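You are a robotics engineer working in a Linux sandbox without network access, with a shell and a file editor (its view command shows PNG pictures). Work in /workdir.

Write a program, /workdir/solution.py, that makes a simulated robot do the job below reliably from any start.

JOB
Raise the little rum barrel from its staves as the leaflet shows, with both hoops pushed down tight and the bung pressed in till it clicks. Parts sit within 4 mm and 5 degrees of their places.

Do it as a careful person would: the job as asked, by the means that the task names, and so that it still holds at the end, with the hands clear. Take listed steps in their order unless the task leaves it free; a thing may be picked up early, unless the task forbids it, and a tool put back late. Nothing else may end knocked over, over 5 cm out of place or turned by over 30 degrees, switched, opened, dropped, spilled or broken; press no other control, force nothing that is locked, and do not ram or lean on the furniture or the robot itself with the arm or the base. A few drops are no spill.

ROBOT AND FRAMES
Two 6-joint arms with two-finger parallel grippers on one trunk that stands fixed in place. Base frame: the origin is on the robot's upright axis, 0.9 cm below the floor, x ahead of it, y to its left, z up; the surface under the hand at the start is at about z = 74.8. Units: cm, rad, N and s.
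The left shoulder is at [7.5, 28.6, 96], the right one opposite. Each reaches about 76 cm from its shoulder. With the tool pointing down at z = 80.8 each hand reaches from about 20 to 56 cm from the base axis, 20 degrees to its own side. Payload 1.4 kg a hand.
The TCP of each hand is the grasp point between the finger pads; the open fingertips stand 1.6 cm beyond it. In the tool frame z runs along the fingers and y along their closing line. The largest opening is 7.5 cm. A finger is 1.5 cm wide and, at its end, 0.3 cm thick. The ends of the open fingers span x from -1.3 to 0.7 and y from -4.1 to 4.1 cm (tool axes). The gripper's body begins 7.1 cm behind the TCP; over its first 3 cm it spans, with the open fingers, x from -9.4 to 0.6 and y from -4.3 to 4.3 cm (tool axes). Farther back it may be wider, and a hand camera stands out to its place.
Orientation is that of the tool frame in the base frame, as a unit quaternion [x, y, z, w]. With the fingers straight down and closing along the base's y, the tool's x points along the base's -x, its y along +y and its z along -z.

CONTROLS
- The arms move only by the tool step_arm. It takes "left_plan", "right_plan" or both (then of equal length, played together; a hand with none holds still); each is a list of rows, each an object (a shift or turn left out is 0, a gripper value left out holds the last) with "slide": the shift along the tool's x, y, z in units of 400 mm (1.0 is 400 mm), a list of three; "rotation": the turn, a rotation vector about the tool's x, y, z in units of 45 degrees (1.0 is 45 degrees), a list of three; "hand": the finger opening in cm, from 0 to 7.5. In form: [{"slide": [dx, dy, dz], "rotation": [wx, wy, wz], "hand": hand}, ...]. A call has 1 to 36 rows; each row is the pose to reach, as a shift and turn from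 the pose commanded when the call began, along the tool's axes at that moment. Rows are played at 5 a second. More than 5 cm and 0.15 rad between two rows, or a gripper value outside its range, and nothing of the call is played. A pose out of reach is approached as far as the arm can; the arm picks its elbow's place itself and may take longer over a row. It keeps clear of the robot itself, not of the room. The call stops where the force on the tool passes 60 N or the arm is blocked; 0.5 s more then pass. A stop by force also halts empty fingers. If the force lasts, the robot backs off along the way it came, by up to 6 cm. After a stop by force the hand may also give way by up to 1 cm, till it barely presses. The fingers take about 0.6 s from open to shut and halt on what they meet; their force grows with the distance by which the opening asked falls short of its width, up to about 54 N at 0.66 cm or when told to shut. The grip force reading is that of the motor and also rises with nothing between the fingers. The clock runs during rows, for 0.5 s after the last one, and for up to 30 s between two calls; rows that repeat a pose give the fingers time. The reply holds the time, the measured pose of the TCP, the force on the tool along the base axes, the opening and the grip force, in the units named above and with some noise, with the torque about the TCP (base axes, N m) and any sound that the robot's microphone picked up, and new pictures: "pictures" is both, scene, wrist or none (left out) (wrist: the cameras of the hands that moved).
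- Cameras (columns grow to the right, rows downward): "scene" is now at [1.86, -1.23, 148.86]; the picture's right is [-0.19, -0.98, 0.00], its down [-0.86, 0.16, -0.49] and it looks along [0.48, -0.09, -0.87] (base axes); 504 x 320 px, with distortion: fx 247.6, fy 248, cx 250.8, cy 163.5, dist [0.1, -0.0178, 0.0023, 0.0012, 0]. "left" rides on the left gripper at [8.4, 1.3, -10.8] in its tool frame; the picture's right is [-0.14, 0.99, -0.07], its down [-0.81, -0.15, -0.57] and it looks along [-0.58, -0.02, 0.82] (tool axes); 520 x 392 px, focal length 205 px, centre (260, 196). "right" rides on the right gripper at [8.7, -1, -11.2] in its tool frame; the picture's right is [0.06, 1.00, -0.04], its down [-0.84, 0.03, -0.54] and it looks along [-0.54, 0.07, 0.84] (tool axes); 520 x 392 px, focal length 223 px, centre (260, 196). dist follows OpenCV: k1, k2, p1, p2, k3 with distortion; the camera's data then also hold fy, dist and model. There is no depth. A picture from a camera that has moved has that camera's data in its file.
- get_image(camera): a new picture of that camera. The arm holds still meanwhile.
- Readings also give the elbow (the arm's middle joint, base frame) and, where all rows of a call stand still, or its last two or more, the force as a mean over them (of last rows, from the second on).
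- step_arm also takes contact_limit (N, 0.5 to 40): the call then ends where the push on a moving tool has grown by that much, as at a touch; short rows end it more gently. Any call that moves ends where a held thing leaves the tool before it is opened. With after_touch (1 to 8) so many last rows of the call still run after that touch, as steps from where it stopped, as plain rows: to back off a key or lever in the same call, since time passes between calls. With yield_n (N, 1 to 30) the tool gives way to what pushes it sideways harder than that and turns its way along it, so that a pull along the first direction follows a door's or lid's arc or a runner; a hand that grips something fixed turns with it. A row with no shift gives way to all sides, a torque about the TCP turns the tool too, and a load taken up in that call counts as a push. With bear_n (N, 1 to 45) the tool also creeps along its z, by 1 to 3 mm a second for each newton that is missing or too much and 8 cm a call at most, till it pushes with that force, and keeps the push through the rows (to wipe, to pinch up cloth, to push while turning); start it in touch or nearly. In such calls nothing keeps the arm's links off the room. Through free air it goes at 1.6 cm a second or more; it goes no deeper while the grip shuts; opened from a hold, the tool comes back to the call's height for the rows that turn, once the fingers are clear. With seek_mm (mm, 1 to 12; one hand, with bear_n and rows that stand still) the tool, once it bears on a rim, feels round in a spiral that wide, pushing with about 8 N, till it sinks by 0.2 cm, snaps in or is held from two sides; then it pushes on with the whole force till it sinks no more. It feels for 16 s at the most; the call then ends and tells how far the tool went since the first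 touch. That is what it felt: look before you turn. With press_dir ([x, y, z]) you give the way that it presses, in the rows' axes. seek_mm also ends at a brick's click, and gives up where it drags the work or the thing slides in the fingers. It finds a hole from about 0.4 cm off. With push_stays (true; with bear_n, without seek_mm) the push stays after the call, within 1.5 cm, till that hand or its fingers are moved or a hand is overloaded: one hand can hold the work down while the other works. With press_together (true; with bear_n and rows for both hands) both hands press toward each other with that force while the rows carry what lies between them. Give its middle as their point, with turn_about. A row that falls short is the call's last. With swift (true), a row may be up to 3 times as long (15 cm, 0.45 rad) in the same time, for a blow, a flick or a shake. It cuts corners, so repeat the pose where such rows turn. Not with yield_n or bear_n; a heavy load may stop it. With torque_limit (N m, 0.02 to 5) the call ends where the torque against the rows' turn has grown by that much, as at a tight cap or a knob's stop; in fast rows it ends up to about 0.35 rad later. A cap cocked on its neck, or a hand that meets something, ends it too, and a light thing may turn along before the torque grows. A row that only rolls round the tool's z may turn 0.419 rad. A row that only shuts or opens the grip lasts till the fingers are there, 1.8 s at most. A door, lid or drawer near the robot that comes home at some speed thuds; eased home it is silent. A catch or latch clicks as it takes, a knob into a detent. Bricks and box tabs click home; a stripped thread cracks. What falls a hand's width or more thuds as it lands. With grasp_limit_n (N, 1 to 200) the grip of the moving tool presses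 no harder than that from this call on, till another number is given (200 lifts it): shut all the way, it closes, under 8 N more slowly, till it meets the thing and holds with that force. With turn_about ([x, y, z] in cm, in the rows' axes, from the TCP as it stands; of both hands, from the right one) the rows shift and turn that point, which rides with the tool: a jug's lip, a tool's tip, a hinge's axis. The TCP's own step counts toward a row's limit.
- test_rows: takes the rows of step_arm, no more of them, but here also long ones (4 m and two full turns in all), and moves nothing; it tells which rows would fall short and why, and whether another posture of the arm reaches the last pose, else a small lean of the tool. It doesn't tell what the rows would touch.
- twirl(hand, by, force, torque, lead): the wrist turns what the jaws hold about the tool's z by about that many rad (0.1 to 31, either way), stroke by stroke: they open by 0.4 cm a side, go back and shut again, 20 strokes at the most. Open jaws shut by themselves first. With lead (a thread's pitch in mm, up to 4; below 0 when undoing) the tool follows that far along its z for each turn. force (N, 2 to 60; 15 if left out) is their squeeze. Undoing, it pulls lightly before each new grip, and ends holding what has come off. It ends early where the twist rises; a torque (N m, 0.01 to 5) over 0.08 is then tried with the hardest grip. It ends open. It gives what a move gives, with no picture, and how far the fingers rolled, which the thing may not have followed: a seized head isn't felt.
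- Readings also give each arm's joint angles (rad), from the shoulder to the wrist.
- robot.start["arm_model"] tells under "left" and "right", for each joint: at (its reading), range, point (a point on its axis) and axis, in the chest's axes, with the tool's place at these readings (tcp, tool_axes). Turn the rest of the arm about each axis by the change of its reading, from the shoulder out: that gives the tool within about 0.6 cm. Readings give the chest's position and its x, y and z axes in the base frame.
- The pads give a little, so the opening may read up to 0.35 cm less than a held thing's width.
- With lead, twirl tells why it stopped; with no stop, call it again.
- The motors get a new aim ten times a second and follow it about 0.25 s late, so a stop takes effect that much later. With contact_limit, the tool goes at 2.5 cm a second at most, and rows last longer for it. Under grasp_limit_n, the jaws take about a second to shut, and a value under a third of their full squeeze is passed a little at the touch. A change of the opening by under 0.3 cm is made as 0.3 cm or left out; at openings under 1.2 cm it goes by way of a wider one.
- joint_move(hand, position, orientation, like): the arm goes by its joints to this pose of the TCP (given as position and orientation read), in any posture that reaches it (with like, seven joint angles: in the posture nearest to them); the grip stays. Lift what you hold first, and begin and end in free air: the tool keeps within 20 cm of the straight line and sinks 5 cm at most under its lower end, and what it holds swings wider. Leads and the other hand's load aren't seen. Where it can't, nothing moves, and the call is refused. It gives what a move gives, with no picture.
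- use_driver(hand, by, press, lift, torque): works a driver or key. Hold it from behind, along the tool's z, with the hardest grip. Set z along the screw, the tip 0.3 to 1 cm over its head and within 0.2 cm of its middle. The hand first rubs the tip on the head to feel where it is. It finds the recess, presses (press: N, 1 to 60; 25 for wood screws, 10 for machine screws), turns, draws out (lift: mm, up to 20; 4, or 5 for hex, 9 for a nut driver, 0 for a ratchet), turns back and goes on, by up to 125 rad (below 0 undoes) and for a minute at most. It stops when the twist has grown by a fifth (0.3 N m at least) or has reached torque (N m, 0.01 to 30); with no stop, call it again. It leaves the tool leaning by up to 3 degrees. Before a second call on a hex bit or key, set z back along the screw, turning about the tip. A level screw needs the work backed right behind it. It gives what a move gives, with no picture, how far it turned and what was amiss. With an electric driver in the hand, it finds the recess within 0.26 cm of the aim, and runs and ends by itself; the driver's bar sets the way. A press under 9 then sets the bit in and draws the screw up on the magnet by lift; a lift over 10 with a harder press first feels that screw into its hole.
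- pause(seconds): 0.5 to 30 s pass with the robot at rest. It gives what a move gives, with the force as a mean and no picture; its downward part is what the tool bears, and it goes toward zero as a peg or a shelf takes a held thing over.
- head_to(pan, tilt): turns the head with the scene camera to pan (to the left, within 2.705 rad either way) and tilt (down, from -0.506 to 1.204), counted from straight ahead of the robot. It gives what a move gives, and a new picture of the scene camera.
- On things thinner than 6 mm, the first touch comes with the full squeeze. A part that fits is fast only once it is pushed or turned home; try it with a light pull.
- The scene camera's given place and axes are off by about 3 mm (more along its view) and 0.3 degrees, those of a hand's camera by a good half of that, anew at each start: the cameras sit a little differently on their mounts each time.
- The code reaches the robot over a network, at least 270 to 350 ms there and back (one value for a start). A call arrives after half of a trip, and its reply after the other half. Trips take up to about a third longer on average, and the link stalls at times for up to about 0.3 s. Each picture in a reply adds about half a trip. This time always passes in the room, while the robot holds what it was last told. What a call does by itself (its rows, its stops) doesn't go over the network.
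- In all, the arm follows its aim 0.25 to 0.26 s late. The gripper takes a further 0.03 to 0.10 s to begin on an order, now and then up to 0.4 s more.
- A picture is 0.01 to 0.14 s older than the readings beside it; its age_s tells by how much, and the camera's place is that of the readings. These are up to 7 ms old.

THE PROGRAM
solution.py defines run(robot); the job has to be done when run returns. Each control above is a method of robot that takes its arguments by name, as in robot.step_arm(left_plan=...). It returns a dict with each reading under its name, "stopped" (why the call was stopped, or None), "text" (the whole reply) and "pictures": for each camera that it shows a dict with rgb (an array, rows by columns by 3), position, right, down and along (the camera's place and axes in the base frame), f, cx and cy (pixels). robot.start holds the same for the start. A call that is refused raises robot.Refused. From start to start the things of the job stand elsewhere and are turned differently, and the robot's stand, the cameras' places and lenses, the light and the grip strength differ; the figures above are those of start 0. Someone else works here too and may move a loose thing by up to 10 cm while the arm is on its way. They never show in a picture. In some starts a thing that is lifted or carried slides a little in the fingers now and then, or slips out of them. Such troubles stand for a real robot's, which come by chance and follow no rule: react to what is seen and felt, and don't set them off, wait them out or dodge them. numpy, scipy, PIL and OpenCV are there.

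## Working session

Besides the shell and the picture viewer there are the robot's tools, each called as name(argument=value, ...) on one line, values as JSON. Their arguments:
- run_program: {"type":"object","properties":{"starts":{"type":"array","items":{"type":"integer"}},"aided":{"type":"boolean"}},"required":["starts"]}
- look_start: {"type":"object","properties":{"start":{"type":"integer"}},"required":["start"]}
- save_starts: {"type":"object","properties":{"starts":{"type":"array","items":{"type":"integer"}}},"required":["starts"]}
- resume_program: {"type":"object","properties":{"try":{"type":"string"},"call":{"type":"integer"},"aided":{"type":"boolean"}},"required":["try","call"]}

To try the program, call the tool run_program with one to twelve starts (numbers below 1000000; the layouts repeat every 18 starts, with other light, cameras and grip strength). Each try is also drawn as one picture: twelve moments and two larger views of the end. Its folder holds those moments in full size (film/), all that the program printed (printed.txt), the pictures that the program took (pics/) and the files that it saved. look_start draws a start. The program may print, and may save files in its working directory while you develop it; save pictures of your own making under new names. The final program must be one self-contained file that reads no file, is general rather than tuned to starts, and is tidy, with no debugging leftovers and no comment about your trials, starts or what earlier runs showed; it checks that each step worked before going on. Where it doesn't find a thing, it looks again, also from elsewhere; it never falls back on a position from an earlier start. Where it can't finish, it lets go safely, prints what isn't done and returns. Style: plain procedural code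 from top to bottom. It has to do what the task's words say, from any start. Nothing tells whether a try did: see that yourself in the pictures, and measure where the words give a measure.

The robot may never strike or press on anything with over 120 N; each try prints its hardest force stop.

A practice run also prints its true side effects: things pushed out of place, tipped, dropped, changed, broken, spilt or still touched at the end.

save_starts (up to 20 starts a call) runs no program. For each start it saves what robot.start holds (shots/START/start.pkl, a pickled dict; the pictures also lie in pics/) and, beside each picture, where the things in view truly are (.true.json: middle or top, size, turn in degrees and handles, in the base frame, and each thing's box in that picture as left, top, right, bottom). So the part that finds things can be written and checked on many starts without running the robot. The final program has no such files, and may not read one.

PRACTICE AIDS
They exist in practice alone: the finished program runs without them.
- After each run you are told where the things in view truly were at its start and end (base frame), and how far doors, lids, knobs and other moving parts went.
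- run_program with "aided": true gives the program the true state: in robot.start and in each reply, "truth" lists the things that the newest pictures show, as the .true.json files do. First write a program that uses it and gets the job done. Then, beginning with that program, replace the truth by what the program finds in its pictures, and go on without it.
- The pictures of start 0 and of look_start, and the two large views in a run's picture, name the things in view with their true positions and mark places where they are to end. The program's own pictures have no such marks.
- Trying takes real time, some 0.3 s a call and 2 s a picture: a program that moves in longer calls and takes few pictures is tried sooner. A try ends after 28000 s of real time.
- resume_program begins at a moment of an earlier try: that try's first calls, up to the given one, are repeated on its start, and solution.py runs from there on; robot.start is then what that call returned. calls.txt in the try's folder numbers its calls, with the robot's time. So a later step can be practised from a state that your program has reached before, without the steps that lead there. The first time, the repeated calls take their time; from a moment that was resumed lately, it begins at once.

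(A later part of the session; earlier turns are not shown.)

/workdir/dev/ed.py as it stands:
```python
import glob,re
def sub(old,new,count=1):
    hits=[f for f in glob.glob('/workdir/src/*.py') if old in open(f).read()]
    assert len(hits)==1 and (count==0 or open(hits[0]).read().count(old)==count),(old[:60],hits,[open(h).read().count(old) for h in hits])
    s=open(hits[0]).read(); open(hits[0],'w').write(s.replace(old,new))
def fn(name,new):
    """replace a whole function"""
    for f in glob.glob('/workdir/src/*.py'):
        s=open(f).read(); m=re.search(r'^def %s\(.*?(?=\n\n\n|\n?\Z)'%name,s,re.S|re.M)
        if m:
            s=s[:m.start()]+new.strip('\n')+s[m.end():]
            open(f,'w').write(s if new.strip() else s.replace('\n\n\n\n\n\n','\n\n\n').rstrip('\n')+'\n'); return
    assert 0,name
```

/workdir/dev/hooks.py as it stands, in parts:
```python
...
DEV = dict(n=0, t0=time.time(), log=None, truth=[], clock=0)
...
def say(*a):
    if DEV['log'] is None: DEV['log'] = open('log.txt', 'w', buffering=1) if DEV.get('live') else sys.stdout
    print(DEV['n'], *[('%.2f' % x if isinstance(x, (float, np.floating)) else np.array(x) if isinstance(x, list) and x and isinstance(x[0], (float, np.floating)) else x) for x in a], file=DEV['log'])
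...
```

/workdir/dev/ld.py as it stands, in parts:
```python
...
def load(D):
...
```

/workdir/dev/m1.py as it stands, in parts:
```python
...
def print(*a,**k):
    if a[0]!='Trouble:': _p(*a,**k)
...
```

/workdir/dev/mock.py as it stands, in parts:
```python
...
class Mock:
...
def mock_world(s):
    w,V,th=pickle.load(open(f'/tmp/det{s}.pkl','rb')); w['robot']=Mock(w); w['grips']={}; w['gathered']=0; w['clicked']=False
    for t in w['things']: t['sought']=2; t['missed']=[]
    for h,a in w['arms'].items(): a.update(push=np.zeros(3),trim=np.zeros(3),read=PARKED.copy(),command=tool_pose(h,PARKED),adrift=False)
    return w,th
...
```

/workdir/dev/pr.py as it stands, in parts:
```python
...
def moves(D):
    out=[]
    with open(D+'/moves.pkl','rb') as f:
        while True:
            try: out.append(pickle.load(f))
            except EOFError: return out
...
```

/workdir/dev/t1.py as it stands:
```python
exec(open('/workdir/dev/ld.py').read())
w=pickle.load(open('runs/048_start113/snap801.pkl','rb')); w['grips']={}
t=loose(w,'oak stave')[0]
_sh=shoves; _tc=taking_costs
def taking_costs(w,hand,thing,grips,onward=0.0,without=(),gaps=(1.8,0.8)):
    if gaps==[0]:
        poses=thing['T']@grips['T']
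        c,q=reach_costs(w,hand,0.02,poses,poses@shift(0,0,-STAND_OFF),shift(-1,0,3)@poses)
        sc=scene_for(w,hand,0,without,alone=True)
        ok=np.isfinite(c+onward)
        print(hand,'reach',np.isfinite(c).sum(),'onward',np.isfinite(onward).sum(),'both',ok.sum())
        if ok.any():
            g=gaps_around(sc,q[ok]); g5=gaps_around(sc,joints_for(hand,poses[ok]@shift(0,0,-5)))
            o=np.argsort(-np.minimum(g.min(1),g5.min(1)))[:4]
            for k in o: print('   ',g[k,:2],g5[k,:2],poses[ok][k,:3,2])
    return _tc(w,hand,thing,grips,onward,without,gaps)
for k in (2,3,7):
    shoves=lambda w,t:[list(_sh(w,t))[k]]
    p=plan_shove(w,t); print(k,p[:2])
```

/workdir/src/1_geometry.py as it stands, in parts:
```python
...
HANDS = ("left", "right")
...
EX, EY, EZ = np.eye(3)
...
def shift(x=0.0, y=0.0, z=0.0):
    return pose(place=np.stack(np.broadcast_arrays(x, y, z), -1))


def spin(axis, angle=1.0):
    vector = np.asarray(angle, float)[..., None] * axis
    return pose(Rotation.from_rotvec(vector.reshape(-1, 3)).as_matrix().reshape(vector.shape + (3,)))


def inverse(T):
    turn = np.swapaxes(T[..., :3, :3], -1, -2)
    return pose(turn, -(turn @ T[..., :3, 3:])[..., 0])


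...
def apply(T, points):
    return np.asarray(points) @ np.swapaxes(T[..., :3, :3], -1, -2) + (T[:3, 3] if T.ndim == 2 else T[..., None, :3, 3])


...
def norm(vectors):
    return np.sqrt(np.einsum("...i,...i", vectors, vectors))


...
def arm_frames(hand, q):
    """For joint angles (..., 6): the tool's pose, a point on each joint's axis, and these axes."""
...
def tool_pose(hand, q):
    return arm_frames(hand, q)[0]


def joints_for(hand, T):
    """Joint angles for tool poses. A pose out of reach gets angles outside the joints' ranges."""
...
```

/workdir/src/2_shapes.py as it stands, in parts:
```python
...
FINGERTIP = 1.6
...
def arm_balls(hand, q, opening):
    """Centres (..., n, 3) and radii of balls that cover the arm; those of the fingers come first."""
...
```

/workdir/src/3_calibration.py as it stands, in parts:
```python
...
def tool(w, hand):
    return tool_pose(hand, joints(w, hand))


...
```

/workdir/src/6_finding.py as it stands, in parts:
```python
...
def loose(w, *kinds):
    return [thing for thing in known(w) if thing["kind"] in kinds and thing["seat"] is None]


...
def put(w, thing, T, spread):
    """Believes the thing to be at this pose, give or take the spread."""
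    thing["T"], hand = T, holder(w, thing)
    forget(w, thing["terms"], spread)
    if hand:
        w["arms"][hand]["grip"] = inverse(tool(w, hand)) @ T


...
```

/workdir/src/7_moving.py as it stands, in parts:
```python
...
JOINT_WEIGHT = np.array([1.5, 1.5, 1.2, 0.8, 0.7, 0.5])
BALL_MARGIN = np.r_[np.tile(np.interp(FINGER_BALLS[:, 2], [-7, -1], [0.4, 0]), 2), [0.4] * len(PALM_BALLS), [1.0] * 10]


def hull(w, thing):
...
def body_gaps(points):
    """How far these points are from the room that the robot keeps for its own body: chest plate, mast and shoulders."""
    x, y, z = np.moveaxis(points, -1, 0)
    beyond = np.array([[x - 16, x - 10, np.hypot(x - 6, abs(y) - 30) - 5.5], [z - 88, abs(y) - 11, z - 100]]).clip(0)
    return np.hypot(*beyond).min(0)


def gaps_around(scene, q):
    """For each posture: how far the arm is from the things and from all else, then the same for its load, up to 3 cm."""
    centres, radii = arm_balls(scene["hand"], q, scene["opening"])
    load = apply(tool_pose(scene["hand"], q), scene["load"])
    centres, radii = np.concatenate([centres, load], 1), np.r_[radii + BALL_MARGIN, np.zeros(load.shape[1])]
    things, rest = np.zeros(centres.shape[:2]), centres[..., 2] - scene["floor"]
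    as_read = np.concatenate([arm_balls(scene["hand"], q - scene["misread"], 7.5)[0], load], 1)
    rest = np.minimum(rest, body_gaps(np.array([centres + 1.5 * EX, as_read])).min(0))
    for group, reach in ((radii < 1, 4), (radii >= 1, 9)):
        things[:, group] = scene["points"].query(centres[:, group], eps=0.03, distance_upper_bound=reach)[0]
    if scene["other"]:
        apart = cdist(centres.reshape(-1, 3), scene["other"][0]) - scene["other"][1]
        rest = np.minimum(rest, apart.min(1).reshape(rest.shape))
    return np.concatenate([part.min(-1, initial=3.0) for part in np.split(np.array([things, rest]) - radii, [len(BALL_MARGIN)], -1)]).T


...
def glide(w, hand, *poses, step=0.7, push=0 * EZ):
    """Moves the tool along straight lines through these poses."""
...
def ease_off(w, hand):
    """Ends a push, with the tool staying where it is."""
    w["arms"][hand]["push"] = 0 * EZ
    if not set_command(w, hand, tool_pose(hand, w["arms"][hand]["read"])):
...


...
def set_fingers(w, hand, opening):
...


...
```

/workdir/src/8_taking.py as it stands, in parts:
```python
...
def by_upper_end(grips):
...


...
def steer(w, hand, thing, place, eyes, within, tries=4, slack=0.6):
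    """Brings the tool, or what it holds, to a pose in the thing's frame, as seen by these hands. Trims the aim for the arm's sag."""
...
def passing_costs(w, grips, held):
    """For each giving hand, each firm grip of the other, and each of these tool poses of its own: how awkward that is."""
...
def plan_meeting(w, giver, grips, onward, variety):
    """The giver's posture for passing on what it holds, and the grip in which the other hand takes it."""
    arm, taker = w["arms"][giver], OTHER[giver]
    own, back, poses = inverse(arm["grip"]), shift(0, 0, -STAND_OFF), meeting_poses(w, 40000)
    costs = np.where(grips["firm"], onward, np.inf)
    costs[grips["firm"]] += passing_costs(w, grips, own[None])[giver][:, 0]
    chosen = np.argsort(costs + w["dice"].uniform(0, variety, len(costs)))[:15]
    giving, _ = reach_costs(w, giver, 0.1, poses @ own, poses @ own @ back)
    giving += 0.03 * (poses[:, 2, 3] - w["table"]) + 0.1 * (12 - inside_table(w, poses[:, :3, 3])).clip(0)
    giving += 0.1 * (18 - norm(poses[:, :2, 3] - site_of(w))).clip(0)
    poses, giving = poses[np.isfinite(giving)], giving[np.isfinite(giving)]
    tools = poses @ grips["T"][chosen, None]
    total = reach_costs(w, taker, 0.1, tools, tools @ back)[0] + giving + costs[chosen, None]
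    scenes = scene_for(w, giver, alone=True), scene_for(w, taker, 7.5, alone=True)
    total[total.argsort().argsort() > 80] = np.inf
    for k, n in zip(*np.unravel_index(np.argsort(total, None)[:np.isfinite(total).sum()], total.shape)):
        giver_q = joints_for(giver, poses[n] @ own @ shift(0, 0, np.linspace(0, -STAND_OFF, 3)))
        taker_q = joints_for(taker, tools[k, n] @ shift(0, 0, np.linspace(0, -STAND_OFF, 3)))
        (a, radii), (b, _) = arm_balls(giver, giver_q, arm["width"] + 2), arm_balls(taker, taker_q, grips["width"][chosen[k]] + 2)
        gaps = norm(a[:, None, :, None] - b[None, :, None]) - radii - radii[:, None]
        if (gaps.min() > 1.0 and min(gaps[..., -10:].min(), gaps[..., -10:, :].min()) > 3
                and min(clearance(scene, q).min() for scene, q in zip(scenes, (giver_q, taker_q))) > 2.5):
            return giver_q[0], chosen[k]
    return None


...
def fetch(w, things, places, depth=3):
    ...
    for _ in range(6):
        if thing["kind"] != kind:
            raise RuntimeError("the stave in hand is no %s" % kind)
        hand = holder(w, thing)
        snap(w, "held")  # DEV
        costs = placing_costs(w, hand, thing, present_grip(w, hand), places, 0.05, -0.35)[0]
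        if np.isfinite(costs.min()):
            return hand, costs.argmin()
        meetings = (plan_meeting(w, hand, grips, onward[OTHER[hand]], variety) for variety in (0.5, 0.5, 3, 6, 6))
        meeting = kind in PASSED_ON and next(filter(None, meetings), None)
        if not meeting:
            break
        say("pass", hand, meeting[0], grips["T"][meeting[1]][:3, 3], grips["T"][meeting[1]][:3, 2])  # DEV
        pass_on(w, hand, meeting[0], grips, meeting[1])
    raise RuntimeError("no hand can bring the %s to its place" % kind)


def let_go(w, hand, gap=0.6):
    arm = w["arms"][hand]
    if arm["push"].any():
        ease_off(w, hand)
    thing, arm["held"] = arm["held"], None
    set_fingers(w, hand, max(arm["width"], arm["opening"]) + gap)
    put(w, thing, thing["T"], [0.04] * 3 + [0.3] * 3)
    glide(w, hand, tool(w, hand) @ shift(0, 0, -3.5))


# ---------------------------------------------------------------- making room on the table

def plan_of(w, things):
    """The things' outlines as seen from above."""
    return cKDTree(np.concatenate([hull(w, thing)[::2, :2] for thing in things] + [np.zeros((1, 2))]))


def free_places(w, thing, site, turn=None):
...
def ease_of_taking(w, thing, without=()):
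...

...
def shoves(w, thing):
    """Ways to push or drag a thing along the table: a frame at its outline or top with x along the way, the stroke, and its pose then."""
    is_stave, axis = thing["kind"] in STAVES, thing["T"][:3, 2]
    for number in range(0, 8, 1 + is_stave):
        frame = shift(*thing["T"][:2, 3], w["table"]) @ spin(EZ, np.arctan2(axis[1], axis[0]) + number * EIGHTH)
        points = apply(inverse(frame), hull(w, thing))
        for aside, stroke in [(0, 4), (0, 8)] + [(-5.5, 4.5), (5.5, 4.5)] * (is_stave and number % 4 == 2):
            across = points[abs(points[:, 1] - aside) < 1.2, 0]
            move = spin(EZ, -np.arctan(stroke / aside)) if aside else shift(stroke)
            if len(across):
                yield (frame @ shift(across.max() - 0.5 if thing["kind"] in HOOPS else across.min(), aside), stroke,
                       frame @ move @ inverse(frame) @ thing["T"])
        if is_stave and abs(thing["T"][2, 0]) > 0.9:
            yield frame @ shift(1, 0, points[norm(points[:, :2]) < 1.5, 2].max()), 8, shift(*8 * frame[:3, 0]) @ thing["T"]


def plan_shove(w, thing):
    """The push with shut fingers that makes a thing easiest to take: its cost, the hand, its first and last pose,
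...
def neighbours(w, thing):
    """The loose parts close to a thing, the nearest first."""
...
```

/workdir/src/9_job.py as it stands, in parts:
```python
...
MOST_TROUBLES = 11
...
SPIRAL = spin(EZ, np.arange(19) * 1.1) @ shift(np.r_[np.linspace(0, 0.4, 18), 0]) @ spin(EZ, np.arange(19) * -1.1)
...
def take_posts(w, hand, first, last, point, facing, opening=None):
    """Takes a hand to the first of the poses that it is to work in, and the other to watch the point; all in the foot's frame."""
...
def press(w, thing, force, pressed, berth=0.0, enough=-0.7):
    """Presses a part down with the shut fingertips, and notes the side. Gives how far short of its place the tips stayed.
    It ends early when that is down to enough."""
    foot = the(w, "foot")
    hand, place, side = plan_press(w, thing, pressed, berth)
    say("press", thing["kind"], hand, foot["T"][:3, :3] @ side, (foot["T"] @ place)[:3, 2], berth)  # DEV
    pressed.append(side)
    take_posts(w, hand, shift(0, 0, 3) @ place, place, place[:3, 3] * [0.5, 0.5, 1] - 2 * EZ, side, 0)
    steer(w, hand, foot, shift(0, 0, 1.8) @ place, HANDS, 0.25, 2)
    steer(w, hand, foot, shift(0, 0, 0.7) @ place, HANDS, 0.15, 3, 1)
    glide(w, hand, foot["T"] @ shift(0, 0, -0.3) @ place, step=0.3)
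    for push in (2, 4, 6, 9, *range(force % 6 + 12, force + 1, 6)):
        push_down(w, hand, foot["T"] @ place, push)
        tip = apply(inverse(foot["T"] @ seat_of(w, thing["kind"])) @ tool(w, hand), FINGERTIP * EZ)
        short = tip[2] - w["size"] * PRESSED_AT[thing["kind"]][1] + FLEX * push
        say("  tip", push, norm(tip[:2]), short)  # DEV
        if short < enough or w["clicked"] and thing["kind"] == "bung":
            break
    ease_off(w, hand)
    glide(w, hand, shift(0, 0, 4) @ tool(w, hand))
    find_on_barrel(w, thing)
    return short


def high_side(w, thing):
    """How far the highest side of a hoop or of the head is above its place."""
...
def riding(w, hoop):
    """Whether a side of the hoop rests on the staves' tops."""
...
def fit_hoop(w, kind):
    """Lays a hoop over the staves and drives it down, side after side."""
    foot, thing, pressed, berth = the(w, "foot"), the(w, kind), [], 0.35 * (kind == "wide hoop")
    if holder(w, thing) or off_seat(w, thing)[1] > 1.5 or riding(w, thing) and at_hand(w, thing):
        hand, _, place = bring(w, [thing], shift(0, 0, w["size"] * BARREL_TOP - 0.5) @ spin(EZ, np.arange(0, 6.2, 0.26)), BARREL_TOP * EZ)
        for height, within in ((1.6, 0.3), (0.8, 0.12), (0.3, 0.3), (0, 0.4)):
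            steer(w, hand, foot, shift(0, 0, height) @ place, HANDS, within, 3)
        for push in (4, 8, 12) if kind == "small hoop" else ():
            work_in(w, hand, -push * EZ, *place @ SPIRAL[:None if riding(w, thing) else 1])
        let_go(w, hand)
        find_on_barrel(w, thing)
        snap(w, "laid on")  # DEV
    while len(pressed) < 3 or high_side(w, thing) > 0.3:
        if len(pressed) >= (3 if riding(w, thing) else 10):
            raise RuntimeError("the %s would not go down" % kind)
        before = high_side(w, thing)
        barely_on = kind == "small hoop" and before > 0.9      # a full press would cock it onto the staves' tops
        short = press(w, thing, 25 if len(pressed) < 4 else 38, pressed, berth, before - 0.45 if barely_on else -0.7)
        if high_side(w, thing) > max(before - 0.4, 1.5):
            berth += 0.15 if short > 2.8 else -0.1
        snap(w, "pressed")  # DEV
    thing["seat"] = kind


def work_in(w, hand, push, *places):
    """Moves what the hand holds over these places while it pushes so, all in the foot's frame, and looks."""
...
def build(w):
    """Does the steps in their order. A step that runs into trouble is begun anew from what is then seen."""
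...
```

```bash
cd /workdir && cat > dev/t2.py <<'E'
exec(open('/workdir/dev/ld.py').read())
import re
R=[]
for D in sorted(glob.glob('runs/0[34]*_*')):
    if not os.path.exists(D+'/moves.pkl'): continue
    txt={int(l.split()[0]):l for l in open(D+'/log.txt').read().split('\n') if '      . ' in l and l.split()[0].isdigit()}
    f=open(D+'/moves.pkl','rb'); M=[]
    while True:
        try: M.append(pickle.load(f))
        except EOFError: break
    for h in HANDS:
        m=[x for x in M if x['hand']==h and x['n'] in txt]
        if not m: continue
        q=np.array([x['read'] for x in m]); c,r=arm_balls(h,q,7.5); g=body_gaps(c)-r-BALL_MARGIN
        qc=joints_for(h,np.array([x['cmd'] for x in m])); cc,r=arm_balls(h,qc,7.5); gc=body_gaps(cc)-r-BALL_MARGIN
        for k in np.flatnonzero(gc.min(1)<1.0):
            l=txt[m[k]['n']]
            R.append((gc[k].min(),D[5:],m[k]['n'],h[0],'read %.2f'%g[k].min(),gc[k].argmin()-len(r),cc[k,gc[k].argmin()].round(1),re.findall(r'op [\d.]+',l)[0],'BODY' if 'body' in l else ''))
for r in sorted(R,key=lambda r:r[0])[::1][:70]: print('%.2f'%r[0],*r[1:])
E
python dev/t2.py
```

```text
-2.79 047_start76 151 r read -1.65 -11 [16.  11.5 88.6] op 3.40 BODY
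-2.37 047_start76 149 r read -2.24 -11 [17.  12.3 86.3] op 2.43 
-2.37 047_start76 150 r read -1.68 -11 [17.  12.3 86.3] op 3.34 
-2.02 037_start18 783 r read -1.76 -11 [ 17.3 -28.5  88.4] op 6.21 
-1.97 047_start76 132 r read -1.06 -11 [17.4 13.2 85.3] op 2.24 BODY
-1.97 047_start76 133 r read -1.06 -11 [17.4 13.2 85.3] op 2.24 BODY
-1.97 047_start76 135 r read -1.06 -11 [17.4 13.2 85.3] op 2.24 BODY
-1.97 047_start76 137 r read -1.18 -11 [17.4 13.2 85.3] op 2.24 BODY
-1.97 047_start76 143 r read -2.26 -11 [17.4 13.2 85.3] op 2.26 
-1.97 047_start76 145 r read -2.32 -11 [17.4 13.2 85.3] op 2.26 
-1.97 047_start76 147 r read -2.38 -11 [17.4 13.2 85.3] op 2.26 
-1.97 047_start76 139 r read -1.89 -11 [17.4 13.2 85.3] op 2.24 
-1.97 047_start76 141 r read -2.17 -11 [17.4 13.2 85.3] op 2.26 
-1.81 041_start63 1189 l read -1.64 -11 [17.6 46.1 84.2] op 6.05 
-1.63 047_start76 118 r read -1.19 -11 [17.7 13.8 88.3] op 3.74 
-1.59 041_start59 1286 r read -0.98 -57 [ 15.9 -13.   85.3] op 6.03 BODY
-1.48 047_start76 130 r read -0.97 -11 [17.9 13.9 86.9] op 2.26 
-1.48 041_start59 772 r read 0.84 -58 [ 16.  -16.4  86.5] op 7.02 BODY
-1.48 041_start59 1155 r read -1.29 -58 [ 15.5 -14.9  87.5] op 0.00 BODY
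-1.48 041_start59 1159 r read -1.48 -60 [ 15.5 -10.1  86. ] op 0.00 BODY
-1.48 041_start59 1215 r read -1.39 -58 [ 15.8 -19.1  83.4] op 0.00 
-1.48 047_start76 128 r read -1.00 -11 [17.9 14.3 88. ] op 2.26 
-1.43 047_start76 121 r read -1.29 -11 [17.8 14.  88.8] op 3.74 
-1.36 037_start18 785 r read -1.72 -11 [ 17.9 -28.5  88.6] op 6.21 
-1.36 037_start18 787 r read -1.62 -11 [ 17.9 -28.5  88.6] op 4.90 
-1.34 047_start76 124 r read -1.12 -11 [17.8 14.1 88.9] op 3.74 
-1.34 047_start76 127 r read -1.12 -11 [17.8 14.1 88.9] op 2.26 
-1.28 048_start110 1027 r read -0.24 -7 [ 14.6 -15.2 117.6] op 0.00 
-1.16 047_start86 131 r read 1.75 -11 [18.2  2.4 80.8] op 2.58 
-1.15 037_start22 153 l read -0.89 -11 [18.2 38.6 88. ] op 6.53 
-1.11 041_start59 1283 r read -0.84 -57 [ 16.2 -13.2  88.4] op 6.03 
-1.09 048_start110 1026 r read -0.15 -7 [ 14.3 -15.7 118.1] op 0.00 
-1.09 041_start59 1213 r read -0.91 -61 [ 16.2 -19.3  83.8] op 0.00 
-1.09 046_start92 1194 l read 0.47 -7 [ 14.9  15.1 117.5] op 0.00 
-1.07 047_start76 109 r read -0.86 -7 [ 16.1 -12.9 115.4] op 3.74 
-1.06 046_start92 1193 l read 0.28 -7 [ 14.8  15.3 117.6] op 0.00 
-1.04 048_start111 1749 r read -0.12 -7 [ 14.7 -15.4 117.7] op 0.00 
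-0.98 041_start59 1163 r read 0.69 -58 [ 16.5 -10.7  86.4] op 7.05 BODY
-0.94 048_start111 1393 r read 0.06 -7 [ 14.8 -15.4 117.7] op 0.00 
-0.93 046_start93 1208 r read -0.78 -7 [ 15.2 -15.  117.3] op 0.00 
-0.92 048_start111 1750 r read -0.18 -7 [ 15.4 -14.8 117.1] op 0.00 
-0.89 041_start59 564 r read 0.13 -58 [16.6 -9.7 86.5] op 7.13 BODY
-0.86 041_start59 1282 r read -0.47 -57 [ 16.6 -12.2  88.4] op 6.03 
-0.85 048_start110 1025 r read -0.12 -7 [ 14.  -16.3 118.5] op 0.00 
-0.83 047_start76 115 r read -0.82 -7 [ 16.6 -12.  114.5] op 3.74 
-0.83 048_start111 1444 r read 0.21 -7 [ 14.7 -15.7 117.9] op 0.00 
-0.82 048_start111 1748 r read -0.09 -7 [ 14.5 -15.9 118.1] op 0.00 
-0.82 041_start58 122 l read -0.66 -11 [18.6 39.1 88.1] op 6.59 
-0.80 047_start86 129 r read 1.68 -11 [18.6  2.9 82.4] op 2.60 
-0.77 046_start93 1207 r read -0.66 -7 [ 15.3 -15.1 117.3] op 0.00 
-0.75 032_start15 1169 r read -0.55 -57 [ 16.8 -16.9  87.8] op 4.65 
-0.75 046_start93 1209 r read -0.77 -7 [ 15.8 -14.4 116.7] op 0.00 
-0.74 048_start111 1392 r read 0.28 -7 [ 14.3 -16.2 118.3] op 0.00 
-0.73 046_start93 1210 r read -0.73 -7 [ 16.1 -14.  116.3] op 0.00 
-0.71 048_start113 1062 r read 0.28 -11 [ 17.7 -18.   90.1] op 0.00 
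-0.70 048_start111 1443 r read 0.27 -7 [ 14.5 -16.1 118.2] op 0.00 
-0.69 046_start93 1198 r read -0.60 -7 [ 14.7 -15.9 118. ] op 0.00 
-0.69 046_start92 1192 l read 0.62 -7 [ 14.2  16.4 118.5] op 0.00 
-0.67 041_start69 1491 r read -0.60 -57 [ 16.9 -16.2  87.6] op 4.62 
-0.67 046_start93 1201 r read -0.59 -7 [ 14.8 -15.8 117.9] op 0.00 
-0.67 048_start113 1188 r read 0.10 -11 [ 16.9 -18.1  90.6] op 0.00 
-0.66 037_start22 155 l read -0.83 -11 [18.7 38.5 88.4] op 6.53 
-0.66 037_start22 157 l read -0.83 -11 [18.7 38.5 88.4] op 4.22 
-0.65 048_start110 1024 r read -0.10 -7 [ 13.7 -16.8 118.8] op 0.00 
-0.64 044_start86 1061 r read 0.08 -7 [ 15.5 -15.  117.2] op 0.00 
-0.63 046_start92 1191 l read 0.43 -7 [ 14.1  16.5 118.6] op 0.00 
-0.62 046_start93 1205 r read -0.63 -7 [ 15.1 -15.6 117.7] op 0.00 
-0.60 046_start93 1206 r read -0.60 -7 [ 14.9 -15.9 117.9] op 0.00 
-0.58 046_start93 1192 r read -0.50 -7 [ 14.8 -16.  118.1] op 0.00 
-0.57 041_start55 708 l read -0.28 -11 [ 18.8 -13.5  87.1] op 7.04 
```

```bash
cd /workdir && cat > dev/t2.py <<'E'
exec(open('/workdir/dev/ld.py').read())
import re
R=[]
for D in sorted(glob.glob('runs/0[34]*_*')):
    if not os.path.exists(D+'/moves.pkl'): continue
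    txt={int(l.split()[0]):l for l in open(D+'/log.txt').read().split('\n') if '      . ' in l and l.split()[0].isdigit()}
    f=open(D+'/moves.pkl','rb'); M=[]
    while True:
        try: M.append(pickle.load(f))
        except EOFError: break
    for h in HANDS:
        m=[x for x in M if x['hand']==h and x['n'] in txt]
        if not m: continue
        qc=joints_for(h,np.array([x['cmd'] for x in m])); cc,r=arm_balls(h,qc,7.5)
        T,P,A=arm_frames(h,qc); seg=P[:,1]+np.linspace(0,1,11)[:,None,None]*(P[:,2]-P[:,1]); d=norm(seg-cc[:,-11])
        for k in np.flatnonzero(d.min(0)<13):
            l=txt[m[k]['n']]
            R.append((d[:,k].min(),D[5:],m[k]['n'],h[0],d[:,k].argmin(),norm(cc[k,-11]-cc[k,-2]).round(1),qc[k],'BODY' if 'body' in l else ''))
for r in sorted(R,key=lambda r:r[0])[:22]: print('%.2f'%r[0],*r[1:])
E
python dev/t2.py; awk '$1>=215 && $1<=236' runs/048_start119/log.txt | cut -c1-200 | tail -12;  n=$(grep -n "60 N" runs/048_start109/log.txt | head -1| cut -d: -f1); sed -n "$((n-14)),$((n+6))p" runs/048_start109/log.txt | cut -c1-200
```

```text
4.00 048_start113 1115 r 4 5.0 [-0.73 -0.09  2.33  1.43  1.01 -0.18] BODY
4.33 041_start54 255 r 5 4.9 [-0.53 -0.63  2.38  1.44  0.79 -0.12] BODY
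4.33 041_start54 310 r 5 4.9 [-0.55 -0.63  2.38  1.44  0.79 -0.12] BODY
4.33 041_start54 93 r 5 4.9 [-0.55 -0.63  2.38  1.44  0.79 -0.12] BODY
4.33 041_start54 198 r 5 4.9 [-0.55 -0.63  2.38  1.44  0.79 -0.12] BODY
4.33 041_start54 416 r 5 4.9 [-0.55 -0.63  2.38  1.44  0.79 -0.12] BODY
4.33 041_start54 363 r 5 4.9 [-0.55 -0.63  2.38  1.44  0.79 -0.12] BODY
4.33 041_start54 146 r 5 4.9 [-0.55 -0.63  2.38  1.44  0.79 -0.12] BODY
4.41 048_start119 231 r 4 5.5 [-0.99 -0.31  2.3   1.42  1.07 -0.19] BODY
5.94 041_start59 1269 r 4 6.9 [ 0.36 -0.84  2.37  1.36  1.35  0.24] BODY
8.43 041_start71 151 r 3 10.6 [-0.96 -0.48  2.45  0.93  0.52  0.27] 
8.91 048_start120 1422 r 1 13.8 [ 0.03  0.21  2.27  0.92  1.61 -0.07] 
9.13 041_start63 1146 l 4 10.3 [-1.04 -0.3   2.2   1.14  0.69  0.04] 
9.28 048_start111 1609 l 4 9.9 [-1.21 -0.01  2.04  1.29  1.04 -0.14] 
9.50 041_start70 1174 l 4 10.6 [-1.11 -0.09  2.2   1.11  0.56  0.02] 
9.77 046_start102 1342 r 1 14.5 [ 0.14  0.17  2.3   0.91  1.66 -0.31] 
9.83 048_start120 1409 r 0 16.8 [ 0.06  0.37  2.32  0.73  1.63 -0.05] 
10.06 048_start120 1415 r 0 18.0 [ 0.04  0.42  2.36  0.64  1.61 -0.07] 
10.06 048_start120 1421 r 0 18.0 [ 0.04  0.42  2.36  0.64  1.61 -0.07] 
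10.13 039_start26 74 r 5 10.1 [-0.42  0.02  1.91  1.44  1.41 -0.25] 
10.19 037_start18 788 r 0 17.9 [ 0.36  0.09  2.36  0.69  1.47 -0.25] 
10.20 048_start120 1412 r 1 16.6 [ 0.05  0.35  2.3   0.75  1.61 -0.06] 
216      . r [ 40.45  -7.93 101.8 ] op 0.00 F [-2 -3  0] e [-1  2  7  8 -3  7]
219      . r [51.61 -4.04 99.87] op 0.00 F [-3 -1 -1] e [ 0 -9 17 -8  2  3]
222      . r [ 47.69 -38.78 104.79] op 0.00 F [5 0 2] e [-1 -3  6 -7 -6 -1]
225      . r [ 46.25 -46.78  99.98] op 0.00 F [ 6 -2  3] e [ 3 -5 10 -8  1 -1]
228      . r [ 35.74 -48.57 106.42] op 0.00 F [ 3 -1  3] e [ 2 -6 10 -8 -1 -5]
231      . r [ 15.93 -35.36  95.54] op 0.00 F [ 3 -2  2] e [ 13  -9  -6  -6  12 -25] right hand out of reach, approached as far as the arm can: row 21 (row 21: the arm would meet the robot's body; sho
232 TROUBLE the right arm was stopped: out of reach 4 ['attempt', 'travel', 'follow', 'play_rows']
233      . r [ 43.19 -35.07  97.07] op 0.00 F [-4 -1 -2] e [ 1 -1  9 -6 -1  2]
236      . r [ 35.45 -11.71  98.86] op 0.00 F [2 2 2] e [-6 -2  1  0 -6 -2]
85     look r bung 85/25 foot 58/40 oak  39/75 oak  86/122 stav 12/66
86      . r [ 32.68 -42.76 106.39] op 6.16 F [ 0  1 -3] e [ 2 -6  4  2 -4 -4]
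87 placing [0.5  0.53]
87 take oak stave [60.04  7.42 75.02] left costs [8.4 9. ] grip [-3.62 -0.4   7.5 ] [ 0.63  0.25 -0.73] 7.40
88      . l [52.46 18.71 86.44] op 7.49 F [-3  0  1] e [-218 -158 -134  354  -74  182]
89      . l [49.22 10.83 81.55] op 7.49 F [0 1 1] e [-6  4 -1  2 -5 -1]
91     look l stav 94/34 foot 89/175 oak  94/104
92      . l [51.34  9.55 79.84] op 7.49 F [-1  2  3] e [ 1  2 -4  3  3  2]
93     look l stav 93/30 foot 86/138 oak  93/104
93   steer left miss 0.08 [0.02 0.04 0.07] [-0.03  0.3  -0.02] [0. 0. 0.]
94      . l [52.6   8.86 78.63] op 7.49 F [-5  2  5] e [ 1 -2 -1  4 -3 -2]
95     look l stav 93/27 foot 86/114 oak  92/105
95   steer left miss 0.10 [-0.08  0.02 -0.05] [ 0.01 -0.06  0.23] [0. 0. 0.]
96      . l [53.   8.8 78.4] op 7.49 F [-17   6  15] e [ 10 -43  23  94  14   3]
97      . l [53.23  8.62 77.81] op 5.33 F [1 0 0] e [  7 -15  23  51   9 -11] stops so far: 1, the hardest at 60 N stopped in row 1 (left hand): the force on the tool passed its limit at 60 N (the rea
98 TROUBLE the left arm was stopped: stopped in row 1 (left hand): the force on the tool passed its limit at 60 N (the readings are from after the stop); the commanded pose is now the measured one 3 [
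99      . l [53.57  8.49 78.27] op 2.02 F [-1  1  1] e [  7 -17  25  27  10 -24] stops so far: 1, the hardest at 60 N
100      . l [53.78  8.39 78.53] op 7.45 F [-2  0  1] e [  6 -20  18  30  12 -18] stops so far: 1, the hardest at 60 N
101      . l [50.31 10.07 81.68] op 7.45 F [ 3 -1 -1] e [-1  2  2  0  1 -1] stops so far: 1, the hardest at 60 N
101 TROUBLE the left hand missed its grip on the oak stave 10 ['attempt', 'ready_foot', 'gather_parts', 'move_part', 'set_down', 'fetch', 'pick_up', 'take', 'close_on', 'give_up_on']
101 SNAP step foot real 318 s, clock 206, cpu 53, size 1.054
```

```bash
cd /workdir && cat > /tmp/e.py <<'E'
exec(open('/workdir/dev/ed.py').read())
sub('''    centres, radii = arm_balls(scene["hand"], q, scene["opening"])
    load = apply(tool_pose(scene["hand"], q), scene["load"])
''','''    centres, radii = arm_balls(scene["hand"], q, scene["opening"])
    load, upper_arm = apply(tool_pose(scene["hand"], q), scene["load"]), centres[:, -2]
''')
sub('''arm_balls(scene["hand"], q - scene["misread"], 7.5)[0], load], 1)
    rest = np.minimum(rest, body_gaps(np.array([centres + 1.5 * EX, as_read])).min(0))
''','''arm_balls(scene["hand"], q - scene["misread"], scene["opening"] + 2.5)[0], load], 1)
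    rest = np.minimum(rest, body_gaps(np.array([centres + 1.5 * EX, as_read])).min(0))
    rest[:, CAMERA_BALL] = np.minimum(rest[:, CAMERA_BALL], norm(centres[:, CAMERA_BALL] - upper_arm) - 4)
''')
sub('''[1.0] * 10]
''','''[1.0] * 10]
CAMERA_BALL = len(BALL_MARGIN) - 11
''')
sub('''    take_posts(w, hand, shift(0, 0, 3) @ place, place, place[:3, 3] * [0.5, 0.5, 1] - 2 * EZ, side, 0)
    steer(w, hand, foot, shift(0, 0, 1.8) @ place, HANDS, 0.25, 2)
''','''    take_posts(w, hand, shift(*3.5 * EZ + 1.2 * side) @ place, place, place[:3, 3] * [0.5, 0.5, 1] - 2 * EZ, side, 0)
    steer(w, hand, foot, shift(*1.8 * EZ + 0.5 * side) @ place, HANDS, 0.25, 2)
''')
sub('''            work_in(w, hand, -push * EZ, *place @ SPIRAL[:None if riding(w, thing) else 1])
''','''            if high_side(w, thing) > 1.0:      # any deeper, the inner finger would be wedged against the staves
                work_in(w, hand, -push * EZ, *place @ SPIRAL[:None if riding(w, thing) else 1])
''')
fn('let_go','''
def let_go(w, hand, gap=0.6):
    """Opens the fingers by this gap and backs off. A finger that is caught is rocked free."""
    arm = w["arms"][hand]
    if arm["push"].any():
        ease_off(w, hand)
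    thing, arm["held"] = arm["held"], None
    set_fingers(w, hand, max(arm["width"], arm["opening"]) + gap)
    put(w, thing, thing["T"], [0.04] * 3 + [0.3] * 3)
    start = tool(w, hand)
    glide(w, hand, start @ shift(0, 0, -3.5))
    for swing in (0.12, 0.25):
        if norm((tool(w, hand) - start)[:3, 3]) < 2.2:
            say("CAUGHT", swing)  # DEV
            glide(w, hand, *start @ shift(0, 0, FINGERTIP - np.linspace(0, 1.5, 8)) @ spin(EY, swing * np.tile([1, -1], 4)) @ shift(0, 0, -FINGERTIP),
                  start @ shift(0, 0, -3.5))
''')
E
python /tmp/e.py && python dev/t1.py 2>&1 | grep -v "^  " && cat > dev/t3.py <<'E'
import glob,re,collections
# distance achieved by let_go's back-off in all runs
out=[]
for D in sorted(glob.glob('runs/04[468]_*')):
    L=[l for l in open(D+'/log.txt').read().split('\n') if '      . ' in l]
    P=[(int(l.split()[0]),l.split()[2],[float(x) for x in re.findall(r'-?\d+\.?\d*',l)[1:5]]) for l in L]
    for a,b,c in zip(P,P[1:],P[2:]):
        if a[1]==b[1]==c[1] and 0.45<b[2][3]-a[2][3]<1.7 and c[0]==b[0]+1 and sum((x-y)**2 for x,y in zip(a[2][:3],b[2][:3]))<1:
            out.append((round(sum((x-y)**2 for x,y in zip(c[2][:3],b[2][:3]))**.5,2),D[5:],c[0],b[2][3]))
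print(len(out),sorted(out)[:12])
E
python dev/t3.py
```

```text
left reach 122 onward 0 both 0
right reach 141 onward 5 both 5
2 (np.float64(18.01601343323248), 'right')
left reach 129 onward 3 both 2
right reach 202 onward 34 both 19
3 (inf,)
left reach 113 onward 2 both 2
right reach 206 onward 19 both 12
7 (inf,)
470 [(1.42, '048_start114', 1169, 0.81), (3.05, '044_start72', 1385, 3.95), (3.12, '046_start102', 253, 5.98), (3.12, '048_start110', 78, 6.04), (3.12, '048_start111', 1699, 1.0), (3.13, '046_start106', 366, 2.3), (3.13, '048_start110', 227, 2.32), (3.14, '046_start106', 1300, 0.84), (3.14, '046_start92', 84, 6.4), (3.15, '044_start78', 1249, 3.78), (3.15, '046_start93', 406, 2.28), (3.15, '048_start109', 1228, 0.83)]
```

```bash
cd /workdir && sed -i 's/\[:3, 3\]) < 2.2:/[:3, 3]) < 2.5:/' src/8_taking.py && sed -i "s/print('   ',g\[k,:2\],g5\[k,:2\],poses\[ok\]\[k,:3,2\])/print('   ',g[k,:2],g5[k,:2],poses[ok][k,:3,2],poses[ok][k,:3,0])/" dev/t1.py && python dev/t1.py 2>&1
```

```text
left reach 122 onward 0 both 0
right reach 141 onward 5 both 5
    [0.12 1.12] [1.48 3.  ] [-0.25  0.16 -0.96] [-0.79  0.53  0.3 ]
    [0.48 1.34] [0.08 2.74] [-0.5  -0.22 -0.84] [ 0.71 -0.65 -0.26]
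    [0.04 1.09] [1.94 3.  ] [-0.25  0.16 -0.96] [-0.79  0.53  0.3 ]
    [0.41 1.29] [-0.15  2.87] [-0.5  -0.22 -0.84] [ 0.71 -0.65 -0.26]
2 (np.float64(18.01601343323248), 'right')
left reach 129 onward 3 both 2
    [ 0.77 -0.97] [ 2.73 -0.  ] [-0.52 -0.25 -0.81] [-0.07  0.97 -0.25]
    [ 0.69 -2.46] [ 2.7  -1.32] [-0.34 -0.47 -0.81] [-0.52  0.82 -0.25]
right reach 202 onward 34 both 19
    [ 0.16 -0.18] [3.   0.03] [-0.31 -0.27 -0.91] [-0.   -0.96  0.28]
    [ 0.54 -0.45] [ 3.   -0.18] [-0.31 -0.27 -0.91] [-0.   -0.96  0.28]
    [ 0.86 -0.95] [ 3.   -0.43] [-0.31 -0.27 -0.91] [-0.   -0.96  0.28]
    [ 0.19 -1.24] [3.   0.13] [-0.16 -0.25 -0.96] [-0.53 -0.79  0.3 ]
3 (inf,)
left reach 113 onward 2 both 2
    [ 0.45 -1.97] [ 3.   -1.77] [-0.31 -0.27 -0.91] [ 0.    0.96 -0.28]
    [ 0.47 -2.85] [ 3.   -2.22] [-0.14 -0.38 -0.91] [-0.46  0.84 -0.28]
right reach 206 onward 19 both 12
    [ 0.4  -2.11] [ 3.   -1.72] [-0.14 -0.38 -0.91] [ 0.46 -0.84  0.28]
    [ 0.35 -2.4 ] [ 3.   -2.25] [ 0.12 -0.27 -0.96] [ 0.38 -0.88  0.3 ]
    [ 0.37 -2.4 ] [ 3.   -0.42] [ 0. -0. -1.] [ 0.4  -0.92 -0.  ]
    [ 0.36 -2.4 ] [ 3.   -2.25] [ 0.12 -0.27 -0.96] [ 0.38 -0.88  0.3 ]
7 (inf,)
```

```bash
cd /workdir && cat > /tmp/e.py <<'E'
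exec(open('/workdir/dev/ed.py').read())
sub('''        if is_stave and abs(thing["T"][2, 0]) > 0.9:
            yield frame @ shift(1, 0, points[norm(points[:, :2]) < 1.5, 2].max()), 8, shift(*8 * frame[:3, 0]) @ thing["T"]
''','''        for stroke in (4, 8) if is_stave and abs(thing["T"][2, 0]) > 0.9 else ():
            yield frame @ shift(1, 0, points[norm(points[:, :2]) < 1.5, 2].max()), stroke, shift(*stroke * frame[:3, 0]) @ thing["T"]
''')
E
grep -q "for stroke in (4, 8) if" src/8_taking.py || python /tmp/e.py; grep -c "CAMERA_BALL" src/7_moving.py; grep -c CAUGHT src/8_taking.py; cat dev/m1.py; cat > dev/t1.py <<'E'
exec(open('/workdir/dev/mock.py').read())
for n in sorted(int(f.split('snap')[1][:-4]) for f in glob.glob('runs/048_start113/snap*'))[:1]+[801,886]:
    w=pickle.load(open('runs/048_start113/snap%d.pkl'%n,'rb')); w['grips']={}; w['robot']=Mock(w)
    t=min(loose(w,'oak stave'),key=lambda t:t['T'][0,3]); print(n,t['T'][:3,3],ease_of_taking(w,t),ease_of_taking(w,t,neighbours(w,t)))
    p=plan_shove(w,t); print(p[:2],p[4][:3,3] if len(p)>1 else '')
E
python dev/t1.py
```

```text
2
1
exec(open('/workdir/dev/mock.py').read())
VERB=sys.argv[1]=='v'; _s2=say; OUT=[]
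def say(*a):
    if a[0] in('shove','set down'): OUT.append(a[0][:3]+':'+a[1][:4]+('%d,%d'%tuple(a[2][:2])))
    if a[0]=='pass': OUT.append('p')
    if a[0]=='TROUBLE': OUT.append('[%s %s]'%(a[1],'/'.join(a[3][2:])))
    if a[0]=='SNAP' and a[1].startswith('step'): OUT.append('|'+(a[1][-1] if 'stave' in a[1] else a[1][5:9]))
    _s2(*a)
_p=print
def print(*a,**k):
    if a[0]!='Trouble:': _p(*a,**k)
for s in map(int,sys.argv[2:]):
    w,th=mock_world(s); t=time.time(); OUT.clear()
    MOST_TROUBLES=3; build(w); OUT.append([x[0] for x in steps_left(w)][:1])
    print(s,'%.0fs'%(time.time()-t),w['robot'].calls,*OUT,flush=True)
38 [ 21.93 -12.21  75.19] 10.968106113846286 3.8764463203271458
(np.float64(8.213422924738055), 'right') [ 29.89 -12.96  75.19]
801 [ 21.93 -12.5   75.22] inf 3.891938360823356
(np.float64(10.47539596636645), 'right') [ 25.91 -12.87  75.22]
886 [ 21.07 -20.15  75.14] inf inf
(np.float64(9.388806213940823), 'right') [ 21.07 -20.15  75.14]
```

```bash
cd /workdir && cat dev/all.sh; timeout 570 sh dev/all.sh dev/m1.py q 2>&1 | cut -c1-330
```

```text
cd /workdir; python3 $1 $2 0 1 2 3 4 5 6 7 8 > /tmp/a.txt 2>&1 & python3 $1 $2 9 10 11 12 13 14 15 16 17 >/tmp/b.txt 2>&1; wait; cat /tmp/a.txt /tmp/b.txt
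```

```bash
cd /workdir && pgrep -f m1.py; cat /tmp/a.txt /tmp/b.txt | cut -c1-330
```

```text
0 78s 584 |foot p p set:oak 34,-43 p set:tap 33,11 set:head48,40 |1 p |2 p |3 p |4 p p |5 p |6 p p |7 p p |8 p |wide |head |smal |bung []
1 86s 608 |foot set:oak 55,-47 p set:oak 46,43 |1 p |2 p |3 p |4 p |5 p |6 p p p p p p [no hand can bring the oak stave to its place bring/fetch] |6 p p p |7 p p |8 p |wide |head |smal |bung []
2 69s 537 |foot p set:tap 55,-30 set:head42,43 |1 p |2 p |3 p |4 p |5 p |6 p p |7 p p |8 p |wide |head |smal |bung []
3 69s 491 |foot set:oak 34,-42 |1 |2 |3 p |4 p p |5 p p |6 p p |7 p |8 p |wide |head |smal |bung []
4 70s 535 |foot p set:oak 40,-32 |1 p |2 p |3 p |4 p p |5 p p |6 p p |7 p p |8 p p |wide |head |smal |bung []
5 67s 555 |foot set:oak 38,-45 set:oak 51,-22 |1 p p p p p |2 p |3 p p |4 p p |5 p |6 p |7 p |8 p |wide |head |smal |bung []
6 78s 543 |foot set:tap 41,44 set:head47,-46 p set:oak 27,20 |1 p |2 p p |3 p |4 p |5 p |6 p |7 p |8 p p |wide |head |smal |bung []
9 64s 561 |foot set:head26,47 |1 p p |2 p |3 p p |4 p p |5 p p |6 p p |7 p |8 p p |wide |head |smal |bung []
10 82s 550 |foot p p set:oak 46,33 p set:oak 34,34 |1 p |2 p |3 p |4 p |5 p p |6 p |7 p |8 p p |wide |head |smal |bung []
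11 61s 476 |foot set:head33,40 |1 |2 |3 p |4 p p p |5 p |6 p |7 |8 p p |wide |head |smal |bung []
12 69s 502 |foot set:head46,44 p set:oak 44,34 |1 p |2 p |3 p |4 p |5 p |6 p |7 p |8 p |wide |head |smal |bung []
13 75s 575 |foot set:head32,0 |1 p |2 p |3 p p |4 p |5 p |6 p p p p |7 p p |8 p p p |wide |head |smal |bung []
14 88s 569 |foot sho:head32,0 set:head40,-47 set:oak 37,42 set:oak 33,21 |1 p p |2 p |3 p p p |4 p p p |5 p |6 p |7 |8 p p |wide |head |smal |bung []
15 67s 529 |foot |1 p |2 p |3 p |4 p |5 p p p |6 p p p p |7 p p |8 p p |wide |head |smal |bung []
```

```bash
cd /workdir && cat > dev/t1.py <<'E'
exec(open('/workdir/dev/mock.py').read())
VERB=False
_pm=plan_meeting
def plan_meeting(w,giver,grips,onward,variety):
    own=inverse(w['arms'][giver]['grip'])
    costs=np.where(grips['firm'],onward,np.inf); costs[grips['firm']]+=passing_costs(w,grips,own[None])[giver][:,0]
    r=_pm(w,giver,grips,onward,variety); o=np.argsort(costs)[:15]
    print('  ',giver,'own',own[:3,3].round(1),own[:3,2].round(1),'var',variety,'best %.1f'%costs.min(),'onw',onward[o[:6]].round(1),'->',r and ('%.1f onw %.1f'%(costs[r[1]],onward[r[1]]),bool(by_upper_end(grips)[r[1]])))
    return r
_rs=raise_stave
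def raise_stave(w,slot): print('slot',slot); _rs(w,slot)
w,th=mock_world(int(sys.argv[1])); MOST_TROUBLES=3
def fit_hoop(*a): sys.exit()
build(w)
E
(python dev/t1.py 1 > /tmp/a.txt & python dev/t1.py 5 > /tmp/b.txt; wait); grep -A18 "slot 5" /tmp/a.txt | head -24; grep -A8 "slot 0" /tmp/b.txt
```

```text
slot 5
   right own [-1.2  0.  -5.7] [1.  0.  0.2] var 0.5 best 3.0 onw [0.8 0.8 1.  4.1 4.1 4.1] -> ('5.9 onw 4.4', False)
   left own [-0.1  0.1  1. ] [-0.  -1.   0.2] var 0.5 best 4.4 onw [2.7 2.7 2.7 2.7 3.  2.7] -> ('4.6 onw 3.0', False)
   right own [-0.5 -0.  -5.7] [1.  0.  0.2] var 0.5 best 3.0 onw [0.8 0.8 1.  4.1 4.1 4.1] -> ('5.9 onw 4.4', False)
   left own [-0.1  0.1  1. ] [-0.  -1.   0.2] var 0.5 best 4.4 onw [2.7 2.7 2.7 2.7 3.  2.7] -> ('4.6 onw 3.0', False)
   right own [-0.5 -0.  -5.7] [1.  0.  0.2] var 0.5 best 3.0 onw [0.8 0.8 1.  4.1 4.1 4.1] -> ('5.8 onw 4.1', True)
   left own [-1.1  0.5  7. ] [ 0.2 -0.4 -0.9] var 0.5 best 4.1 onw [2.6 2.6 2.6 2.6 2.6 2.6] -> ('4.2 onw 2.6', False)
Trouble: no hand can bring the oak stave to its place
slot 5
   right own [-0.4 -0.2 -4.1] [-0.   1.  -0.1] var 0.5 best 2.6 onw [0.8 0.8 1.  4.1 4.1 4.1] -> ('5.8 onw 4.1', True)
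   left own [-1.1  0.3  7.2] [ 0.2 -0.  -1. ] var 0.5 best 4.1 onw [2.6 2.6 2.6 2.6 2.6 2.6] -> ('4.1 onw 2.6', False)
   right own [-0.2 -0.1 -2.3] [0.  1.  0.2] var 0.5 best 2.6 onw [0.8 0.8 1.  4.1 4.1 4.1] -> ('2.6 onw 0.8', True)
slot 6
   right own [-1.2  0.  -5.7] [1.  0.  0.2] var 0.5 best 3.6 onw [1.  1.1 2.6 2.9 2.7 2.8] -> ('4.3 onw 2.6', False)
   left own [-0.1  0.1 -0.5] [ 0.  -1.   0.2] var 0.5 best 2.6 onw [0.8 0.9 0.8 1.1 2.9 2.9] -> ('2.6 onw 0.9', True)
slot 7
   left own [-1.4 -0.2 -5.1] [1.  0.2 0. ] var 0.5 best 2.5 onw [0.8 0.7 0.8 1.1 3.9 3.9] -> ('2.5 onw 0.8', True)
slot 0
   right own [-0.1  0.1  1. ] [-0.  -1.   0.2] var 0.5 best 2.9 onw [0.8 0.7 4.3 4.1 4.1 4.1] -> ('6.0 onw 4.1', True)
   left own [-1.1 -0.3  7.1] [ 0.2 -0.1 -1. ] var 0.5 best 4.1 onw [2.6 2.6 2.6 2.6 2.6 2.6] -> ('4.2 onw 2.6', False)
   right own [-0.4  0.2 -4. ] [-0.  -1.  -0.1] var 0.5 best 2.6 onw [0.8 0.7 4.  4.  4.  4. ] -> ('5.8 onw 4.1', True)
   left own [-1.1 -0.4  7.1] [ 0.2  0.2 -1. ] var 0.5 best 4.1 onw [2.6 2.6 2.6 2.6 2.6 2.6] -> ('4.2 onw 2.6', False)
   right own [-0.2 -0.2 -2.3] [-0.   1.  -0.1] var 0.5 best 2.6 onw [0.8 0.7 0.8 0.9 4.  4. ] -> ('2.6 onw 0.8', True)
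slot 1
   right own [-1.3  0.  -5.3] [1.  0.  0.3] var 0.5 best 2.7 onw [0.8 0.8 0.8 1.  2.4 2.7] -> ('2.7 onw 0.8', True)
slot 2
```

```bash
cd /workdir && cat > /tmp/e.py <<'E'
exec(open('/workdir/dev/ed.py').read())
sub('''    chosen = np.argsort(costs + w["dice"].uniform(0, variety, len(costs)))[:15]
''','''    chosen = np.argsort(costs + w["dice"].uniform(0, variety, len(costs)))[:min(np.sum(costs <= costs.min() + 2 * variety), 15)]
''')
sub('for variety in (0.5, 0.5, 3, 6, 6))','for variety in [0.5] * 6 + [1, 1, 3, 6, 6])')
E
grep -q "\[0.5\] \* 6" src/8_taking.py || python /tmp/e.py; (timeout 280 python dev/m1.py q 1 13 14 > /tmp/a.txt & timeout 280 python dev/m1.py q 5 15 7 > /tmp/b.txt; wait); cat /tmp/a.txt /tmp/b.txt
```

```text
1 74s 514 |foot set:oak 55,-47 p set:oak 46,43 |1 p |2 p |3 p |4 p |5 p |6 p |7 p p |8 p |wide |head |smal |bung []
13 84s 574 |foot set:head32,0 |1 p |2 p |3 p p |4 p |5 p |6 p p p p |7 p p |8 p p p |wide |head |smal |bung []
14 79s 524 |foot sho:head32,0 set:head40,-47 set:oak 37,42 set:oak 33,21 |1 p p |2 p |3 p |4 p |5 p |6 p |7 |8 p p |wide |head |smal |bung []
5 71s 540 |foot set:oak 38,-45 set:oak 51,-22 |1 p p p |2 p |3 p p |4 p p |5 p |6 p |7 p |8 p |wide |head |smal |bung []
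15 81s 502 |foot |1 p |2 p |3 p |4 p |5 p |6 p p p p |7 p p |8 p p |wide |head |smal |bung []
7 64s 538 |foot set:head41,-47 set:oak 40,38 |1 p |2 p |3 p p |4 p |5 p p |6 p p |7 sho:oak 67,6 [no hand could take the oak stave as it lay bring/fetch] |7 p |8 p |wide |head |smal |bung []
```

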